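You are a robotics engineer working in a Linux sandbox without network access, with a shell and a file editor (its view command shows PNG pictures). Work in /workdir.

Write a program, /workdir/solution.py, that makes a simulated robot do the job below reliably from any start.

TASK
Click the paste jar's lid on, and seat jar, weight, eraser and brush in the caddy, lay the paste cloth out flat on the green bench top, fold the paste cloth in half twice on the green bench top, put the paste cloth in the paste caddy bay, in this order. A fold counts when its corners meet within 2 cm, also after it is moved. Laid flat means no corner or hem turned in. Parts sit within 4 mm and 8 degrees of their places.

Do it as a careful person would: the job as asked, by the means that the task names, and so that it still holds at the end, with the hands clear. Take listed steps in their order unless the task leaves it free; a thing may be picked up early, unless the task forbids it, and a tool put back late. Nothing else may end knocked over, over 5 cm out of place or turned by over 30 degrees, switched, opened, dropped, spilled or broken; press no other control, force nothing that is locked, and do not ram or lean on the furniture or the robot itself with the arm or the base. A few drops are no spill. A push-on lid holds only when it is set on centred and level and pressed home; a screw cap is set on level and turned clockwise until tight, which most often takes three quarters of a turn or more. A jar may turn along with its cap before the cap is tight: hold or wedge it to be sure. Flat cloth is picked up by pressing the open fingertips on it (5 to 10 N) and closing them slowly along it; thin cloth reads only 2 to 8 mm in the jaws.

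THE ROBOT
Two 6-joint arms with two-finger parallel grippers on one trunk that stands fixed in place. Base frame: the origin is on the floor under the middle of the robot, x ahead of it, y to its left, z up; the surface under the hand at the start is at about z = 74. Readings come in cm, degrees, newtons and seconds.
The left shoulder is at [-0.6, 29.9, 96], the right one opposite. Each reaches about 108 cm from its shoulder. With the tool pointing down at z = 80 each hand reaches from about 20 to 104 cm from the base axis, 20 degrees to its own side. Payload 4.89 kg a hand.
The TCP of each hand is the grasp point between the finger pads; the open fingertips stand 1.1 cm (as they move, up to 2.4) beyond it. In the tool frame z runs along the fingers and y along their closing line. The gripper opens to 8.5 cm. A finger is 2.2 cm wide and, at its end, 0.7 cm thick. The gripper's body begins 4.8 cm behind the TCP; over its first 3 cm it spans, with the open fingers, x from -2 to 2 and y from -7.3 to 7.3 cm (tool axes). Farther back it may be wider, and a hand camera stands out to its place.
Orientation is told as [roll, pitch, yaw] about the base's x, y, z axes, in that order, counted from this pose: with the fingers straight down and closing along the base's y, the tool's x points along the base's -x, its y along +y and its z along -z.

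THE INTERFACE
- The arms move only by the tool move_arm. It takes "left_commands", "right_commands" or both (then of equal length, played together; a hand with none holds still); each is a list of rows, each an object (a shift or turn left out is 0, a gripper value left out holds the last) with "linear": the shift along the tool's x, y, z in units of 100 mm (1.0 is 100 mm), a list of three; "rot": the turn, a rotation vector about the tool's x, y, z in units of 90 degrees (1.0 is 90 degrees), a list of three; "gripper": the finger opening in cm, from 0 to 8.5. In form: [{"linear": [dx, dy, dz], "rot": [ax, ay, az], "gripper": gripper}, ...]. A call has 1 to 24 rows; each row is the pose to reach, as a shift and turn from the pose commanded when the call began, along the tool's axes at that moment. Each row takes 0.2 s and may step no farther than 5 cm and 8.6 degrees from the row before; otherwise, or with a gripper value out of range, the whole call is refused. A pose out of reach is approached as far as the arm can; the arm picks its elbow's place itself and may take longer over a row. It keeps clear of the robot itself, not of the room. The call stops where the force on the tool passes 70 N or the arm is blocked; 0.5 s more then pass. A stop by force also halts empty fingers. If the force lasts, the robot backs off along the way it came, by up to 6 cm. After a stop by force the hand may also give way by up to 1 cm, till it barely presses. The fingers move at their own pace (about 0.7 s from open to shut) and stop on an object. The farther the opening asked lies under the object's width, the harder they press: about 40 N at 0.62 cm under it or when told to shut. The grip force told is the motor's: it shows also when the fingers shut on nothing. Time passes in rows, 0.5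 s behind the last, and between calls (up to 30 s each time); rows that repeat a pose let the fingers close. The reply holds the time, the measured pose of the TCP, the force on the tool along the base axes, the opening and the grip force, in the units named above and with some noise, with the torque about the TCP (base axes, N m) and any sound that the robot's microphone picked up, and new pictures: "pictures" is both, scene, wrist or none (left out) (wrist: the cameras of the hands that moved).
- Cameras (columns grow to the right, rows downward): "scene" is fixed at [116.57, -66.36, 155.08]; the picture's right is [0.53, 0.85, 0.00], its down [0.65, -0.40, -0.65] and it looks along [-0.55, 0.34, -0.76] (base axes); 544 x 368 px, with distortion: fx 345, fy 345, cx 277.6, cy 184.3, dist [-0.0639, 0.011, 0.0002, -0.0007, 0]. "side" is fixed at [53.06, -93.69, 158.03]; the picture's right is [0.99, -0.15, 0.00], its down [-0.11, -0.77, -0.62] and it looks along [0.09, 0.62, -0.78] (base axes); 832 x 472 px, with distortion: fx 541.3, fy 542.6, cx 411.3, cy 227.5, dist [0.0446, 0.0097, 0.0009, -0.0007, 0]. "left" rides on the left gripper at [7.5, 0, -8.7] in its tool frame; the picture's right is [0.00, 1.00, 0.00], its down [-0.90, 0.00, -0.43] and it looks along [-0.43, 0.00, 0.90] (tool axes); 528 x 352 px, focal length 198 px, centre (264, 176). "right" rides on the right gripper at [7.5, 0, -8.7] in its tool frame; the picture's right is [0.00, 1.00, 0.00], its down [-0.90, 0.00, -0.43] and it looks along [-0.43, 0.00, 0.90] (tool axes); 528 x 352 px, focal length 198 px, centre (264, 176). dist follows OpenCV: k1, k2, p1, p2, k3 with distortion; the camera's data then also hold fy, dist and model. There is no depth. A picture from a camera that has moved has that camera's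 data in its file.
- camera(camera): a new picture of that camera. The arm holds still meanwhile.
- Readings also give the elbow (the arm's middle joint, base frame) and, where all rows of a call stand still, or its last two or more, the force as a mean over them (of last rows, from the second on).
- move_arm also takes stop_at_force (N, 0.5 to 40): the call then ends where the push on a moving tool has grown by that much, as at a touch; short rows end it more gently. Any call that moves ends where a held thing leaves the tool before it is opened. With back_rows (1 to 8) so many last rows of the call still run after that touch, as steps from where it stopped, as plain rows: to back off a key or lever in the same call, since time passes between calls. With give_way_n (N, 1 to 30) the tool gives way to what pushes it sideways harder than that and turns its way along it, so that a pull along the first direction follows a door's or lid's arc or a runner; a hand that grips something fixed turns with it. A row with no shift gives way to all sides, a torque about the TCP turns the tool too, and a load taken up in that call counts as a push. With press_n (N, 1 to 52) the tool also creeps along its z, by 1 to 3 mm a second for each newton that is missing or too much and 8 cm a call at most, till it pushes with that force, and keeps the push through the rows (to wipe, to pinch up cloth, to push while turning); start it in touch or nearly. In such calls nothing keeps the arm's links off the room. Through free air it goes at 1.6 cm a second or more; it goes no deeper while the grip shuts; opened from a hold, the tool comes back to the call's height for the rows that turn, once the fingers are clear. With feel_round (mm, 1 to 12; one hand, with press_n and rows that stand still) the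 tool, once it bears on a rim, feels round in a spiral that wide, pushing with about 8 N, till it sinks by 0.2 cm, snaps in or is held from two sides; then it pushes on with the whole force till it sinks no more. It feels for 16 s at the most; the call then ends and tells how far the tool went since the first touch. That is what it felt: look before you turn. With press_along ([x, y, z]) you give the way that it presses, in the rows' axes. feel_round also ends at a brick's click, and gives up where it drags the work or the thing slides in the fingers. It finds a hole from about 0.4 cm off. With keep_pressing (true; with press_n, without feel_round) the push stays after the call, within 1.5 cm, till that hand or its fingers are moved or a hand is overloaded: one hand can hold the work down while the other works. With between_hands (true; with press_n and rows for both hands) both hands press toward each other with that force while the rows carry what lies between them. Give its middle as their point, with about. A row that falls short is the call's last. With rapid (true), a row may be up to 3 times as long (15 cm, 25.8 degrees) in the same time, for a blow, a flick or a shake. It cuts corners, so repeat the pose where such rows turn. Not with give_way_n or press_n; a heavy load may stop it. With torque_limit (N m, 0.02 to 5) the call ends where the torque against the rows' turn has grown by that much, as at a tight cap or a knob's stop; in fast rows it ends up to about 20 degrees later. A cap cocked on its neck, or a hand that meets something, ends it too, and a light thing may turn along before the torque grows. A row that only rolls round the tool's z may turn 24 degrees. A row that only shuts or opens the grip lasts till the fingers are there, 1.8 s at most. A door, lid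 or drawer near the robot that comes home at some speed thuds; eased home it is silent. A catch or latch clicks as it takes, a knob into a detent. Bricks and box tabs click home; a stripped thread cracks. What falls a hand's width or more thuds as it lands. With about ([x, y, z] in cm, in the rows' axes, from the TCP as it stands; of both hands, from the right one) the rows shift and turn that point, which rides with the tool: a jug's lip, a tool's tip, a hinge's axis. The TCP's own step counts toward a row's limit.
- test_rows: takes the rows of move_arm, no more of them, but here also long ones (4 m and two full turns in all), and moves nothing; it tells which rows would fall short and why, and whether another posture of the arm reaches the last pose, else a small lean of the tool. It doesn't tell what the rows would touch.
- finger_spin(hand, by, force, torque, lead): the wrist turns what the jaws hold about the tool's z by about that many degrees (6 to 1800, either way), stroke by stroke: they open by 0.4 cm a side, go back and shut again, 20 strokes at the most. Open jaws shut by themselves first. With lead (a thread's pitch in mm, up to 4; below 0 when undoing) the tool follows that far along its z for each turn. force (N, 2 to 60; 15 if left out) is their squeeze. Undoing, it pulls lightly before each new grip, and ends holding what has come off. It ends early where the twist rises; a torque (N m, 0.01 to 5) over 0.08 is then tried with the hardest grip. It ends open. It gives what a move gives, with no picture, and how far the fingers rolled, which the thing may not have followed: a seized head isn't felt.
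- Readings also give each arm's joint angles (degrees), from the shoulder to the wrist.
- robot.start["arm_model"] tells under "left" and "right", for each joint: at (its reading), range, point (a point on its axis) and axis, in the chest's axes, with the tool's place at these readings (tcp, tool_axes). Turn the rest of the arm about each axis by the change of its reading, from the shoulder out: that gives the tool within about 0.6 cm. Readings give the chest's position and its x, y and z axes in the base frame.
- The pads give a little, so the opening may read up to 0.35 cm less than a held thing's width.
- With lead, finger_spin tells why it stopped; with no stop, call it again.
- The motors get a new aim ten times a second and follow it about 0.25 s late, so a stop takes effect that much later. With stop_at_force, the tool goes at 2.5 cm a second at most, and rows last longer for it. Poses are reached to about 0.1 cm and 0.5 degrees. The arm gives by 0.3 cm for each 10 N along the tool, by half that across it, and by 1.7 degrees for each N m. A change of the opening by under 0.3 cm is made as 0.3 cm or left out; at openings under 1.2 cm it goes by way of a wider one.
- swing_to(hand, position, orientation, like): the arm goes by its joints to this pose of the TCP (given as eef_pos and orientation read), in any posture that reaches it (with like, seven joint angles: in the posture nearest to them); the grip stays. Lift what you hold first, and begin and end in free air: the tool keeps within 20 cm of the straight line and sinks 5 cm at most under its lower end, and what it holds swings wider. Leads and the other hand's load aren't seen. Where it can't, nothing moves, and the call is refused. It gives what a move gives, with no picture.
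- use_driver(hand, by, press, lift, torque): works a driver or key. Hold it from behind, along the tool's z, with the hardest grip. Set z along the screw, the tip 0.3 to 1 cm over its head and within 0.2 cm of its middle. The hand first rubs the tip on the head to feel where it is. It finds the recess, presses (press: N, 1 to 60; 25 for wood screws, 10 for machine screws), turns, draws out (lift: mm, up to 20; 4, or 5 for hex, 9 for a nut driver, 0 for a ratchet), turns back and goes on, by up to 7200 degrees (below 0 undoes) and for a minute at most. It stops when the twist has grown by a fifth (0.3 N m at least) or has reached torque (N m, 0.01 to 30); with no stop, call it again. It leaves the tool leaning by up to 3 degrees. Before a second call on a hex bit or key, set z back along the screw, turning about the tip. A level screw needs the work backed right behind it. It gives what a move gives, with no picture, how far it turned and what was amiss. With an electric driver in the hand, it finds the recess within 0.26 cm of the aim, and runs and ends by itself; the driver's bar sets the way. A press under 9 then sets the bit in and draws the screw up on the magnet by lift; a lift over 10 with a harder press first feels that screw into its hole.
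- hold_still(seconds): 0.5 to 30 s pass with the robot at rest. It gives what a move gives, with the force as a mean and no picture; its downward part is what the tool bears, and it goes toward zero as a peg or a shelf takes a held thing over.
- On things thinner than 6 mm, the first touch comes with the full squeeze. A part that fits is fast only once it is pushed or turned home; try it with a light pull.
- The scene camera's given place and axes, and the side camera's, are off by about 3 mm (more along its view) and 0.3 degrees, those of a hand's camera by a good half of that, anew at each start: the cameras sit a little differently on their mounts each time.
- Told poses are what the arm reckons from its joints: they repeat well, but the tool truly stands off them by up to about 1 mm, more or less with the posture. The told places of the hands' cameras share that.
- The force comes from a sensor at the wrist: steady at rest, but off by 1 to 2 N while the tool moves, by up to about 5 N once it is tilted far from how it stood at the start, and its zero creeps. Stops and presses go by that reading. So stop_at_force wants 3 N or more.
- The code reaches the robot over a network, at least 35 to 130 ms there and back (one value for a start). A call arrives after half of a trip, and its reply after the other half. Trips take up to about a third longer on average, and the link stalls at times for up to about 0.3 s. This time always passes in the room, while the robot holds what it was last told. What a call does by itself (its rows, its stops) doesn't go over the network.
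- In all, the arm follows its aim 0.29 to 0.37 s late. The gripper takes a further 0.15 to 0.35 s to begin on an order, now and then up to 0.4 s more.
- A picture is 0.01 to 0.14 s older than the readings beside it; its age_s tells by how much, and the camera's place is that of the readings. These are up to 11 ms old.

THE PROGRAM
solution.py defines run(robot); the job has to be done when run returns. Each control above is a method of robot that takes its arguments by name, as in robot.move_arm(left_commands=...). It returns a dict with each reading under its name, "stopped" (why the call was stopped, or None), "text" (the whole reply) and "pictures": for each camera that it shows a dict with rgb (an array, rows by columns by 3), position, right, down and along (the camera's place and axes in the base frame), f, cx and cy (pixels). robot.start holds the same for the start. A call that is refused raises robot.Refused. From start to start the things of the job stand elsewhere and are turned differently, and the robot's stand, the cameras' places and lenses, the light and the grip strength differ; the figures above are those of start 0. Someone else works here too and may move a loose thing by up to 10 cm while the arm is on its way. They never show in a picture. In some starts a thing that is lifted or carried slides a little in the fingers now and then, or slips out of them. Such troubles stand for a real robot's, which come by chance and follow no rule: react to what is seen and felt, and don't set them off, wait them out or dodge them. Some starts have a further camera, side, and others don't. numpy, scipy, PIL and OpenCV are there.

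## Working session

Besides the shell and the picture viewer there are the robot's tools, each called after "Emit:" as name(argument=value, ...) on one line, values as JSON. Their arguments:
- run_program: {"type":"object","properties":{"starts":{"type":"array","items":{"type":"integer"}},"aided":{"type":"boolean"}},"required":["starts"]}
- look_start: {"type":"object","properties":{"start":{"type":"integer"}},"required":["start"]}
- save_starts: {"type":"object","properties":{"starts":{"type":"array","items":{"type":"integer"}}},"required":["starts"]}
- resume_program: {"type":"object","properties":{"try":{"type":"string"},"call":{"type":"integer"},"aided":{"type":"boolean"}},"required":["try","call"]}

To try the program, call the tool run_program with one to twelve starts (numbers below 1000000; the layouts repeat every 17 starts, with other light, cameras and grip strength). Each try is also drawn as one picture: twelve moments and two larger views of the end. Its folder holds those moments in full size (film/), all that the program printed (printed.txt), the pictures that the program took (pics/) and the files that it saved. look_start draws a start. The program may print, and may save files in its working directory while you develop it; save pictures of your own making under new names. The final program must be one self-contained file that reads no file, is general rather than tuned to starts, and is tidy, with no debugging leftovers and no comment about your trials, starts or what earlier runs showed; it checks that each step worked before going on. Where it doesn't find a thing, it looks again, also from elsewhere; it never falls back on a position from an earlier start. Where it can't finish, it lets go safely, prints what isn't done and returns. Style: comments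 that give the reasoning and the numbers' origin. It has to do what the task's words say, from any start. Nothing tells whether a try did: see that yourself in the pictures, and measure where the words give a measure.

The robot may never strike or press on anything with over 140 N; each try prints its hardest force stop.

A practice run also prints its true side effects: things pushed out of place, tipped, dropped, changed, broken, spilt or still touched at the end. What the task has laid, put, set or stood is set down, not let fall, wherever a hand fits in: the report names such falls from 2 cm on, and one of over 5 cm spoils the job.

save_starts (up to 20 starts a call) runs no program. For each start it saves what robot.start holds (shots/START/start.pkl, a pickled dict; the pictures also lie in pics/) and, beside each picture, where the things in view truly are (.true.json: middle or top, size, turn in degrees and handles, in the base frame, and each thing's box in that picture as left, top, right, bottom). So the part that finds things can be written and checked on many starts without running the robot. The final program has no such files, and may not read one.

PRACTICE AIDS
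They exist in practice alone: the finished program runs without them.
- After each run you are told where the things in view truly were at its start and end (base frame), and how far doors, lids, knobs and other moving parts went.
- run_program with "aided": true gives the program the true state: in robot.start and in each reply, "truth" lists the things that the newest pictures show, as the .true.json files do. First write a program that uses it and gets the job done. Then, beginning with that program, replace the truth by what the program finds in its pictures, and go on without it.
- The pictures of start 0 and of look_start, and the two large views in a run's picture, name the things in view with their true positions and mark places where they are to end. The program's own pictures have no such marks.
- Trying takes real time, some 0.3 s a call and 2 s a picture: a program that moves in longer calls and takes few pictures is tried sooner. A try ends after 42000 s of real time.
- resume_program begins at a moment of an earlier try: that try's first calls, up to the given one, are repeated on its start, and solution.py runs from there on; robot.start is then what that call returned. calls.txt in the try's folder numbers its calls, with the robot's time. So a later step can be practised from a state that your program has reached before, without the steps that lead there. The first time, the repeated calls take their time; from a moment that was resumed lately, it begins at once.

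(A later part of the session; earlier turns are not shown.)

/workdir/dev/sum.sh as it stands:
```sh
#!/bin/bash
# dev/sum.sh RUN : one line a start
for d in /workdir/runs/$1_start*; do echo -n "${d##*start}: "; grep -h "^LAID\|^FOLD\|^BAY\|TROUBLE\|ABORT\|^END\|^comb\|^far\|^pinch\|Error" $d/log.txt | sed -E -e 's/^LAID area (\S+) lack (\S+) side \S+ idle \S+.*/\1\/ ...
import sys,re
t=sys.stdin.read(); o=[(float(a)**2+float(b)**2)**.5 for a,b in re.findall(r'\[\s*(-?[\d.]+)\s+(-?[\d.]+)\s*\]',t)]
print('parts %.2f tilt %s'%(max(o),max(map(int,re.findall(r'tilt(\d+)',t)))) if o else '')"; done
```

```bash
cd /workdir; for r in 028 032 033 034 036; do dev/sum.sh $r; done | grep -oE '[01]\.[0-9]+/[-0-9.]+ T [^ ]+( [01]\.[0-9]+/[-0-9.]+)?' | sort | awk '{printf "%s>%s>%s  ",$1,$3,$4} END{print ""}'
```

```text
0.60/9.5>0.87/2.2>1.08/-0.1  0.61/5.4>0.89/2.4>1.08/0.5  0.62/10.7>0.86/2.2>1.07/0.0  0.62/5.3>0.88/2.3>1.08/0.3  0.64/12.9>!the>  0.67/4.8>0.62/5.5>0.79/3.8  0.67/5.6>0.86/2.4>1.08/0.8  0.70/10.7>0.87/2.2>1.06/-0.2  0.74/4.0>0.86/2.3>1.07/0.0  0.74/4.5>0.83/2.8>1.07/0.1  0.76/5.6>0.77/2.6>0.94/1.4  0.78/3.0>0.73/3.2>0.94/1.5  0.78/4.8>0.86/2.2>1.08/0.1  0.80/3.6>0.87/2.3>1.08/-0.0  0.80/3.9>0.86/2.4>1.06/0.0  0.81/3.1>0.88/2.2>1.08/0.0  0.81/3.2>0.88/2.1>1.09/0.1  0.81/3.9>0.86/2.4>1.07/0.2  0.82/3.4>0.85/5.1>1.06/3.4  0.82/3.7>0.86/2.5>1.08/0.1  0.83/3.6>0.84/4.8>1.05/3.5  0.83/8.0>0.85/2.9>0.97/6.4  0.84/4.9>0.87/3.2>1.05/0.2  0.84/5.3>0.87/2.7>1.07/0.2  0.84/5.9>0.87/2.2>1.07/-0.2  0.84/6.0>0.87/2.2>1.08/-0.1  0.85/6.0>0.87/2.0>1.07/0.1  0.85/6.0>0.87/2.3>1.07/-0.2  0.86/4.8>0.85/2.3>1.07/-0.1  0.87/3.6>0.87/2.4>1.07/0.2  0.87/3.9>0.86/2.3>1.06/0.3  0.87/4.4>0.87/2.4>1.07/0.1  0.87/4.8>0.86/2.4>1.06/0.4  0.87/4.9>0.86/2.4>1.04/3.7  0.88/2.4>0.82/3.3>1.06/0.4  0.88/3.1>0.87/2.4>1.07/0.1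  0.88/3.7>0.88/2.5>1.08/0.4  0.89/2.5>0.86/2.3>1.07/0.1  0.91/2.9>0.86/2.9>1.07/1.2  0.91/4.8>0.88/2.2>1.08/-0.1  0.93/1.4>0.76/2.6>0.95/1.4  0.93/3.1>0.86/2.3>1.07/0.1  0.93/5.1>0.87/2.2>1.08/-0.2  0.94/1.3>0.76/3.0>0.94/1.4  0.94/1.4>0.76/2.7>0.94/1.4  0.94/1.4>0.85/2.9>1.06/1.2  0.94/1.6>0.86/2.3>1.07/-0.1  0.94/1.7>0.84/2.7>1.08/-0.2  0.94/2.5>0.86/2.2>1.08/-0.1  0.95/1.2>0.77/2.5>0.94/1.3  0.95/1.3>0.76/2.8>0.94/1.4  0.95/1.4>0.75/2.8>0.94/1.3  0.95/2.1>0.86/2.2>1.07/0.3  0.95/2.7>0.87/2.2>1.07/-0.2  0.95/4.2>0.86/2.4>1.07/0.1  0.96/2.4>0.86/2.2>1.06/0.0  0.96/4.2>0.87/2.5>1.07/-0.1  0.97/3.0>0.88/2.2>1.07/-0.1  0.97/4.3>0.86/2.3>1.07/-0.0  0.98/2.3>0.86/2.6>1.08/0.2  0.99/3.7>0.86/2.2>1.06/0.3  0.99/3.8>0.87/2.1>1.08/0.1  1.03/4.8>0.85/2.3>1.09/-0.2  1.07/0.1>0.88/2.1>1.08/-0.2  1.07/0.4>0.87/2.6>1.08/0.5  
```

```bash
cd /workdir && cat mk.sh && wc -l dev/src/*.py
```

```text
#!/bin/bash
# ./mk.sh -> dev build with logging; ./mk.sh final -> clean build
cd /workdir/dev/src
if [ "$1" = final ]; then cat a_geom.py b_rig.py c_view.py c_fit.py d_things.py d_parts.py e_cloth.py f_run.py | grep -v '#D$' > /workdir/solution.py
else cat a_geom.py b_rig.py c_view.py c_fit.py d_things.py d_parts.py e_cloth.py x_dev.py f_run.py "$@" > /workdir/solution.py; fi
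cd /workdir; python3 -m py_compile solution.py; python3 -m pyflakes solution.py 2>/dev/null | head
   72 dev/src/a_geom.py
  258 dev/src/b_rig.py
  142 dev/src/c_fit.py
  124 dev/src/c_view.py
  335 dev/src/d_parts.py
  201 dev/src/d_things.py
  546 dev/src/e_cloth.py
  100 dev/src/f_run.py
   55 dev/src/x_dev.py
 1833 total
```

```bash
cd /workdir && sed -n 1,420p dev/src/e_cloth.py
```

```text
# ---------------------------------------------------------------- the cloth

SIDE = 25.0         # the cloth's edge, measured
OVERHANG = 1.8      # enough for the pads; from about 2.2 cm on a hem droops
PATIENCE = 3000     # seconds after which the cloth is given up: five times what the job needs
MARGIN = 1.5        # from a corner to the middle of the 2.2 cm wide finger
TUG = 0.15          # how far, on balance, the fingers take a hem along as they are drawn out
THICKER_THAN = {1: 0.215, 2: 0.305, 3: 0.35}    # in the jaws, one to four layers read 0.16, 0.24, 0.32, 0.4
ROLLS = {"right": 90, "left": -90}      # these put each hand's camera on its outer side


def straight_side(outline, outward, within=30, rounded=0.7):
    """The ends, anticlockwise, of the longest straight side that faces about this bearing. Its
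    corners may be rounded off by so much."""
    def rim(facing, depth=0.7):
        out = outline @ unit(facing)
        return outline[out > out.max() - depth]

    facing = max(np.arange(outward - within, outward + within + 0.1), key=lambda a: len(rim(a)) - np.std(rim(a) @ unit(a)))
    out, along = turned(rim(facing), -facing).T
    ends = np.percentile(rim(facing, rounded) @ unit(facing + 90), [0, 100])
    return turned(np.stack([np.polyval(np.polyfit(along, out, 1), ends), ends], -1), facing)


def length(side):
    return norm(side[1] - side[0])


def centre_of(outline):
    moments = cv2.moments(np.float32(outline))
    return np.array([moments["m10"], moments["m01"]]) / moments["m00"]


def best_side(outline):
    """The side to hang a cloth from: a long one, as it is likely to be a hem, but none longer than
    a hem can be. One of the full length is best, as nothing can be turned in at its ends. A
    quarter turn to bring it to the front counts as much as 2 cm less length."""
    def merit(side):
        long, turn = length(side), wrap(bearing(side[1] - side[0]) + 90)
        return min(long, SIDE - 1) + 2 * (long > SIDE - 0.7) - 15 * (long > SIDE + 2) - abs(turn) / 45

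    return max((straight_side(outline, facing, 22) for facing in range(0, 360, 45)), key=merit)


def lacking(outline):
    """How far the outline stays, at the worst, inside the flat cloth's square that fits it best."""
    points = np.float32(outline)
    centre, _, angle = cv2.minAreaRect(points)
    corners = [centre + turned([SIDE / 2, SIDE / 2], angle + a) for a in range(0, 360, 90)]
    rim = [a + s * (b - a) for a, b in zip(corners, np.roll(corners, 1, 0)) for s in np.arange(0, 1, 0.1)]
    return -min(cv2.pointPolygonTest(points, tuple(p), True) for p in rim)


def extent(outline):
    """The shorter and the longer side of the smallest oblong around an outline."""
    return np.sort(cv2.minAreaRect(np.float32(outline))[1])


def at_edge(y, aim):
    """Where the fingertips go to take an overhang at y: the pads' nearer corner just short of
    the bench, their middle at the cloth's height."""
    return at([-1.1 * abs(unit(aim)[1]), y + unit(aim)[1]], BENCH + 0.3)


class ClothWork:
    """Flattening, folding and stowing. A hem is slid out over the bench's front edge and taken
    with one finger under it and one on top: unlike a pinch, that leaves no ridge and keeps the
    layers as they lie."""

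    def __init__(self, rig, hand, caddy):
        self.rig, self.caddy = rig, caddy
        self.hand = hand                # for all that needs only one
        self.y = caddy[1] - 20.7 - 2 - SIDE / 2     # the work's middle: the spread cloth clears the caddy by 2 cm
        self.tray = self.tray_home = None
        self.place = np.array([caddy[0], self.y])   # where the cloth is expected
        self.aims, self.tips = {}, {}   # of the hands that hold a hem, as they took it
        self.widest = self.idle = 0     # the share of the cloth that came open, and the tries since

    # -- seeing

    def outline(self, around, distance=36, height=0.2, boxed=False):
        """The cloth's outline, from a picture taken over it and mapped at the height of its rim.
        It is sought along the bench if it isn't where it is expected."""
        self.rig.park(OTHER[self.hand])
        for place in np.array([around, (14, -35), (32, -35), (14, -65), (14, -5), (32, -5)], float):
            for _ in range(3):
                shot = self.rig.look(self.hand, at(place, BENCH), distance, tool(0))
                plan = Plan(shot, (max(-6, place[0] - 24), place[1] - 30), place + [20, 30], BENCH + height)
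                mask = cloth_mask(plan, boxed)
                if mask.sum() < 50 * plan.scale ** 2:
                    break
                outline = plan.outline(mask)
                middle = (outline.min(0) + outline.max(0)) / 2
                if norm(middle - place) < 6:
                    return outline
                place = middle.clip((5, -80), (45, 5))
        raise Trouble("the cloth was not found")

    def lower_corner(self, hand):
        """The corner of the lying half as seen past the fingers that hold the other half, and
        whether it is clear of their slanting outline in the picture. Blur takes 0.15 cm off it."""
        outward = np.array([-1, 1 if hand == "left" else -1])
        expected = np.array([4.5, self.y + outward[1] * SIDE / 2])
        shot = self.rig.picture(hand)
        plan = Plan(shot, expected - [6, 7], expected + [8, 7], BENCH + 0.2)
        mask = cloth_mask(plan)
        if not mask.any():
            return expected * np.nan, False
        outline = plan.outline(mask)
        corner = outline[np.argmax(outline @ outward)] + 0.15 * outward
        column, row = project(shot, at(corner, BENCH + 0.2))
        return corner, row < 186 + 0.62 * abs(column - shot["cx"])

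    # -- the tray

    def shift_tray(self, to_x, cloth):
        """Takes the tray by its front wall, as far from the cloth as can be, and slides it."""
        rig, hand = self.rig, self.hand
        spots = [self.tray[:2] + turned([-9.85, y], self.tray[3]) for y in (7.5, 0, -7.5)]
        spot = max(spots, key=lambda spot: min(5, -cv2.pointPolygonTest(np.float32(cloth), tuple(spot), True)))
        shift = np.array([to_x - self.tray[0], 0, 0])
        ahead = np.maximum(shift, 0)    # the lean has to do for the far end of the way
        point, axes = rig.level_jaws(hand, at(spot, BENCH + 2.6) + ahead, rig.facing(hand, spot, self.tray[3] + 90), 2.5)
        rig.travel(hand, point - ahead, axes, 84, grip=2.5)
        rig.shift(hand, [0, 0, -1.7], step=1, stop_at_force=6)
        rig.grip(hand, 0)
        rig.st(hand,'tray')  #D
        if 0.1 < rig.width(hand) < 0.8:
            rig.shift(hand, shift, step=2)
        rig.grip(hand, 2.5)
        rig.rise(hand, 7)

    def measure_tray(self, near):
        for distance, yaw in ((36, 0), (30, 40), (30, -40)):
            shot = self.rig.look(self.hand, at(near, BENCH), distance, tool(yaw))
            pose, share = fit(shot, TRAY, np.array([*near[:2], BENCH, 0]), 8, 12, rows=1000)
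            self.rig.err('tray',pose,share)  #D
            if share > 0.35:
                self.tray = pose
                return
        raise Trouble("the tray was not found")

    def move_tray(self, to_x, cloth):
        for _ in range(4):
            if abs(self.tray[0] - to_x) < 1:
                return
            self.shift_tray(to_x, cloth)
            self.measure_tray([(self.tray[0] + to_x) / 2, self.tray[1]])
        raise Trouble("the tray does not move")

    def make_room(self):
        """The spread cloth needs 28.5 cm from the edge, so the tray is pushed back for the while."""
        self.rig.tag='tray'  #D
        cloth = self.outline(self.place, 36, 0.6, boxed=True)
        self.measure_tray(self.place if self.tray is None else self.tray)
        if self.tray_home is None:
            self.tray_home = self.tray
        self.move_tray(39.7, cloth)
        self.place = self.tray[:2]

    def return_tray(self):
        if self.tray_home is not None:
            self.rig.park(OTHER[self.hand])
            self.measure_tray(self.tray)
            self.move_tray(self.tray_home[0], self.caddy[None, :2])

    # -- opening the heap

    def pinches(self, outline):
        """Places and closing lines for a pinch, the best first: 4 cm in from what looks like a
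        corner, else in the heap's middle. The jaws must not come down on or astride a wall."""
        walls = np.concatenate([placed(TRAY, self.tray), placed(BAY_WALL, self.caddy)])[:, :2]
        corners = sorted(corners_of(outline), key=lambda corner: corner[0] + 0.02 * corner[1][0])
        options = [(point + 4 * unit(diagonal - 18), diagonal - 18) for _, point, diagonal in corners]
        options += [(centre_of(outline), line_of) for line_of in (90, 45, 0)]
        return [(place, line_of) for place, line_of in options if place[0] > 3 and self.pincher(place, line_of) and
                (np.abs(turned(walls - place, -line_of)) - [3.3, 1.2]).max(1).min() > 0]

    def pincher(self, place, line_of):
        """The hand, yaw and pose that suit a pinch best, if any can also do the drag after it."""
        rig, options = self.rig, []
        for hand in OTHER:
            for yaw in (line_of + 90, line_of - 90):
                pose = rig.level_jaws(hand, at(place, BENCH + 3), yaw, 5)
                hung = rig.reaching(hand, at([-7, self.y], 112), yaw - line_of - 40)
                rolls = abs(rig.roll(hand, *pose)), abs(rig.roll(hand, *hung))
                lean = norm(yaw_and_lean(pose[1])[1])
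                if max(rolls) < 168 and rig.stretch(hand, *pose) < rig.SPAN:
                    options.append((lean + 0.03 * sum(rolls), (hand, yaw, pose)))
        return min(options, key=lambda option: option[0], default=(0, None))[1]

    def pinch(self, hand, pose):
        """Presses the tips, 5 cm apart, on the cloth and shuts them. Tells whether they hold."""
        rig = self.rig
        rig.park(OTHER[hand])
        rig.travel(hand, *pose, 85, grip=5)
        rig.shift(hand, [0, 0, -3.5], step=1, stop_at_force=4)
        rig.press(hand, 8, 2, grip=0)
        rig.rise(hand, 3)
        rig.st(hand,'pinch')  #D
        if rig.width(hand) < 0.1:
            rig.grip(hand, 5)
            return False
        return True

    def drag(self, outline, choice):
        """Hangs the cloth from a corner, out beyond the edge, and draws it up over the edge, which
        combs it open. It hangs 40 degrees askew so that one hem after the other is drawn straight."""
        rig, pinches = self.rig, self.pinches(outline)
        if not pinches:
            raise Trouble("there is no place to pinch the cloth")
        place, line_of = pinches[choice % len(pinches)]
        hand, yaw, pose = self.pincher(place, line_of)
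        if not self.pinch(hand, pose):
            return False
        askew, y = yaw - line_of - 40, self.y - 1
        rig.go(hand, rig.reaching(hand, at(place, 95), yaw), rig.reaching(hand, at(place - [6, 0], 112), yaw),
               rig.reaching(hand, at([-7, y], 112), askew))
        rig.go(hand, *[rig.reaching(hand, at([x, y], BENCH + up), askew) for x, up in ((-7, 5), (2, 4), (24, 3.8))], step=3)
        rig.grip(hand, 3)
        rig.rise(hand, 5)
        return True

    # -- sliding

    def slide(self, place, line_of, to, turn=0):
        """Presses the open fingertips on the cloth, along a line through place, and leads it. The
        wrist gives way at first, so that both tips bear though the cloth is thicker under one. It
        follows their turn by 95 percent. In a wide turn it swings out over the edge, to keep its
        far corners off what stands behind."""
        rig, hand, turn = self.rig, self.hand, turn / 0.95
        via = (place + to) / 2
        via[0] -= np.clip(via[0] - 5.5, 0, 7 * unit(turn)[1] ** 4)
        yaw = rig.facing(hand, place, line_of + 90 + turn / 2) - turn / 2
        rig.travel(hand, at(place, BENCH + 4), tool(yaw), BENCH + 9, grip=8.5)
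        rig.shift(hand, [0, 0, -3.8], step=1, stop_at_force=3.5)
        rig.press(hand, 14, 8, give_way_n=1)
        point, axes = rig.pose(hand)
        log('  level',(point-at(place,BENCH)).round(2),yaw_and_lean(axes)[1].round(1),'turn',round(turn))  #D
        rig.go(hand, (point + at(via - place, 0), spin(turn / 2) @ axes), (point + at(to - place, 0), spin(turn) @ axes),
               step=1.2, turn=4, press_n=6)
        with suppress(Trouble):     # the robot may take the lifting off for the loss of a held thing
            rig.rise(hand, 3)
        rig.rise(hand, BENCH + 7.3 - rig.pose(hand)[0][2])

    def bring_out(self, outline, side, y, askew=0, rough=False, overhang=OVERHANG):
        """Slides a side out over the edge, and returns the outline and the side as they then lie.
        Turned askew, only one end stands out. A drooping hem looks shorter from above than it is,
        so the last slide always starts from on the bench, where the hem can be measured. A rough
        side may never lie true; in the end it will do if enough of it overhangs."""
        whole = length(side)
        for slides in range(7):
            middle, along = side.mean(0), bearing(side[1] - side[0])
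            turn = wrap(askew - 90 - along)
            ready = side[:, 0].min() > 0.2 and abs(turn) < 20
            # The fingers press a little this side of the centre: cloth buckles where it is pushed.
            lever = np.maximum(0.8 * turned(centre_of(outline) - middle, -along), [-99, 4])
            target = [(-overhang if ready else 1.5) + length(side) / 2 * abs(unit(askew)[1]), y]
            to, part = target + turned(lever, along + turn), np.clip(turn, -100, 100)
            self.slide(middle + turned(lever, along), along, to, part)
            self.rig.tag='out'  #D
            outline = self.outline(to, 28 if askew else 36)
            side = straight_side(outline, along - 90 + part, 20, 2)
            self.rig.cl('out %s %s'%(ready,side.round(1).tolist()))  #D
            if length(side) < 0.7 * whole:
                break
            ends = side[:, 0] if askew == 0 else side[:, 0].min()
            out = outline[outline[:, 0] < -1, 1]
            if ready and (np.abs(ends + overhang).max() < 0.7 or rough and slides > 2 and out.size and np.ptp(out) > 16):
                return outline, side
        raise Trouble("the cloth does not slide as it should")

    # -- holding a hem

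    def ahead(self):
        """The way in to a hem. Both hands take the same, so that the arms come no nearer."""
        return unit(np.mean(list(self.aims.values())))

    def bite(self, ys, rolls):
        """Shuts each hand on the overhang at its y. Empty jaws read 0."""
        rig, paths = self.rig, {}
        self.tips = {hand: at_edge(y, self.aims[hand]) for hand, y in ys.items()}
        for hand, tip in self.tips.items():
            point, axes = slanted(tip, self.aims[hand], rolls[hand])
            paths[hand] = [(point - at(4 * self.ahead(), 0), axes), (point, axes)]
            rig.travel(hand, point + at(-4 * self.ahead(), 10), axes, BENCH + 12, grip=6)
        rig.move(paths, step=2)
        rig.grip(ys, 0)
        log('bite',[(h[0],self.aims[h],rig.load(h)[0].round().tolist(),rig.width(h)) for h in ys])  #D
        if min(rig.width(hand) for hand in ys) < 0.1:
            self.let_go(6)
            raise Trouble("the hem was missed")

    def let_go(self, opening=1.6):
        """Opens, and draws the lower finger out from under the cloth."""
        rig = self.rig
        rig.grip(self.aims, opening)
        rig.move({hand: [(rig.pose(hand)[0] + at(-back * self.ahead(), up), None) for back, up in ((3.5, 0.3), (4, 6))]
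                  for hand in self.aims}, step=1.5)

    def held_at(self, x, height, y=None, turn=0):
        """The poses that bring the middle between the two hands' fingertips to x, y and height."""
        middle = np.mean(list(self.tips.values()), 0)[:2]
        to = np.array([x, middle[1] if y is None else y])
        return {hand: slanted(at(to + turned(tip[:2] - middle, turn), BENCH + height), self.aims[hand], ROLLS[hand])
                for hand, tip in self.tips.items()}

    def paths(self, profile, **place):
        return {hand: [self.held_at(x, height, **place)[hand] for x, height in profile] for hand in OTHER}

    def take_hem(self, outline, side, rough=False):
        """Takes a side by both ends. Where a shoulder stands close, the hands point askew to keep
        the wrists off the robot and off each other: the least aims that do, with a margin if any
        is to be had, are used."""
        rig = self.rig
        outline, side = self.bring_out(outline, side, self.y, rough=rough)
        out = outline[outline[:, 0] < -0.7, 1]
        ys = {"right": out.min() + MARGIN, "left": out.max() - MARGIN}
        for margin, right in itertools.product((1.5, 0.7, 0), sorted(range(-55, 20, 5), key=abs)):
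            for left in (0.5 * right, right, right - 10):
                self.aims = {"right": right, "left": left}
                self.tips = {"right": at_edge(ys["right"] + margin / 3, right), "left": at_edge(ys["left"] - margin / 3, left)}
                way = [(-6, 12), (-8, 3), (-3.5, -margin), (0, -margin), (10, 10), (-5, 26), (-5, 15)]
                if rig.gap(self.held_at(0, 0)) > 12.5 and rig.stretch("right", *self.held_at(-5, 10)["right"]) > 15:
                    if all(rig.can(self.paths(way, y=side[:, 1].mean() + aside)) for aside in (0, margin)):
                        self.bite(ys, ROLLS)
                        return side
                    log('  aims',margin,self.aims,rig.why[:160])  #D
        raise Trouble("the two hands cannot get at the hem")

    def take_corner(self, hand, roll, outline, side, y, askew, layers):
        """Takes all the layers at the one end of a side that stands out when it lies askew. If the
        jaws read too little, a layer lies further in, and the corner is brought further out. The
        innermost of four is then held well enough by the others."""
        for overhang, least in ((OVERHANG, layers), (OVERHANG + 0.8, min(layers, 3))):
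            outline, side = self.bring_out(outline, side, y, askew, overhang=overhang)
            self.rig.report('OVER %s'%side.round(1).tolist())  #D
            self.aims = {hand: bearing(side[0] - side[1]) - 90}
            self.rig.park(OTHER[hand])
            self.bite({hand: side[0, 1] - MARGIN if askew > 0 else side[1, 1] + MARGIN}, {hand: roll})
            if self.rig.width(hand) > THICKER_THAN[least - 1]:
                return side
            self.let_go(6)
        raise Trouble("a layer stays out of the fingers")

    # -- the steps

    def farthest(self, height):
        """How far in the two hands can take the hem at this height, up to 25 cm."""
        return next(x for x in np.arange(25, -5, -0.5)
                    if all(self.rig.stretch(hand, *pose) < self.rig.SPAN for hand, pose in self.held_at(x, height).items()))

    def relay(self, outline, side, trail):
        """Hangs the cloth from one side and lays it anew, combed up over the edge or else trailed
        down a shallow ramp toward the robot, on which the lower hem grazes the bench instead of
        rolling under. The ramp starts just over the hanging length of 23.2 cm, and so is only for
        a single layer: a cloth that hangs shorter would end on the floor."""
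        rig = self.rig
        self.take_hem(outline, side, rough=True)
        if trail and max(rig.width(hand) for hand in OTHER) < THICKER_THAN[1]:
            far = self.farthest(25)
            log('far',far)  #D
            rig.move(self.paths([(1, 4), (9, 16), (far, 26)]), step=4)
            rig.move(self.paths([(far, 23.7), (far - 6, 21), (far - 10, 18.3), (far - 17, 11), (min(1, far - 22), 4), (-4, 1)]), step=1.7)
        else:
            far = min(24, self.farthest(3.5))
            log('comb',far)  #D
            rig.move(self.paths([(2, 8), (-2, 18), (-4.5, 27), (-4.5, 14), (3, 7), (far, 3.5)]), step=3)
        self.let_go()

    def pull_in(self, outline, flat):
        """Draws the cloth from the edge onto the bench, as far as the room allows, and squares
        it if it is flat. It is led by its far part, as it buckles where it is pushed."""
        centre = centre_of(outline)
        askew = wrap(cv2.minAreaRect(np.float32(outline))[2], 90) if flat else 0
        inward, along = turned(outline - centre, -askew).T
        band = along[np.abs(inward - inward.max() + 4.5) < 1]
        lead = np.array([max(inward.max() - 4.5, 2 - centre[0]), (band.min() + band.max()) / 2])
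        self.slide(centre + turned(lead, askew), 90 + askew, lead + [28.3 - inward.max(), self.y], -askew)

    def flatten(self):
        """Opens the cloth until its outline is the full square, well inside the bench top, and
        returns that outline. It is hung from its best side and laid anew as long as that opens it
        further. Trailing opens wide folds, combing a tucked corner, and they take turns where
        nothing is gained. A heap, or a cloth that stays doubled, is dragged over the edge."""
        misses = pulls = 0
        while self.rig.last["time"] < PATIENCE:
            self.rig.tag='laid'  #D
            boxed = self.place[0] > 24
            outline = self.outline(self.place, 36, 0.6 if boxed else 0.2, boxed)
            self.place, side = centre_of(outline), best_side(outline)
            area = cv2.contourArea(np.float32(outline)) / SIDE ** 2
            self.rig.cl('LAID area %.2f lack %.1f side %.1f idle %d'%(area,lacking(outline),length(side),self.idle))  #D
            if area > self.widest + 0.04:
                self.widest, self.idle = area, 0
            # A corner that curls in by 1.2 cm leaves the outline 0.5 cm short. Where laying anew
            # changes nothing, more of that is put down to the picture.
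            flat, inside = lacking(outline) < 0.45 + 0.15 * self.idle, outline[:, 0].min() > 1.1
            if flat and inside:
                self.widest = self.idle = 0
                return outline
            if pulls and not inside and (flat or outline[:, 0].max() < 27):
                pulls -= 1
                self.pull_in(outline, flat)
            elif self.place[0] > 24 or length(side) < 17 or self.idle >= (2 if area < 0.65 else 4):
                self.widest = self.idle = pulls = 0
                if not self.drag(outline, misses // 2):
                    misses, self.idle, self.widest = misses + 1, 4, 1
                    continue
            else:
                self.idle, pulls = self.idle + 1, 3
                self.relay(outline, side, 0.6 < area < 1 and self.idle % 2)
            self.place, misses = np.array([13, self.y]), 0
        raise Trouble("the cloth does not come flat")

    def lay_half(self):
        """Lifts the held cloth clear, lets it hang before the edge and draws half of it up onto
        the bench. Returns the middle and the turn of the hem that then lies there. It hung
        square to the hands, so a turn of over 3 degrees would be the picture's error."""
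        rig, stops = self.rig, ((10, 5.3), (7.5, 4.2), (5.5, 3.4))
```

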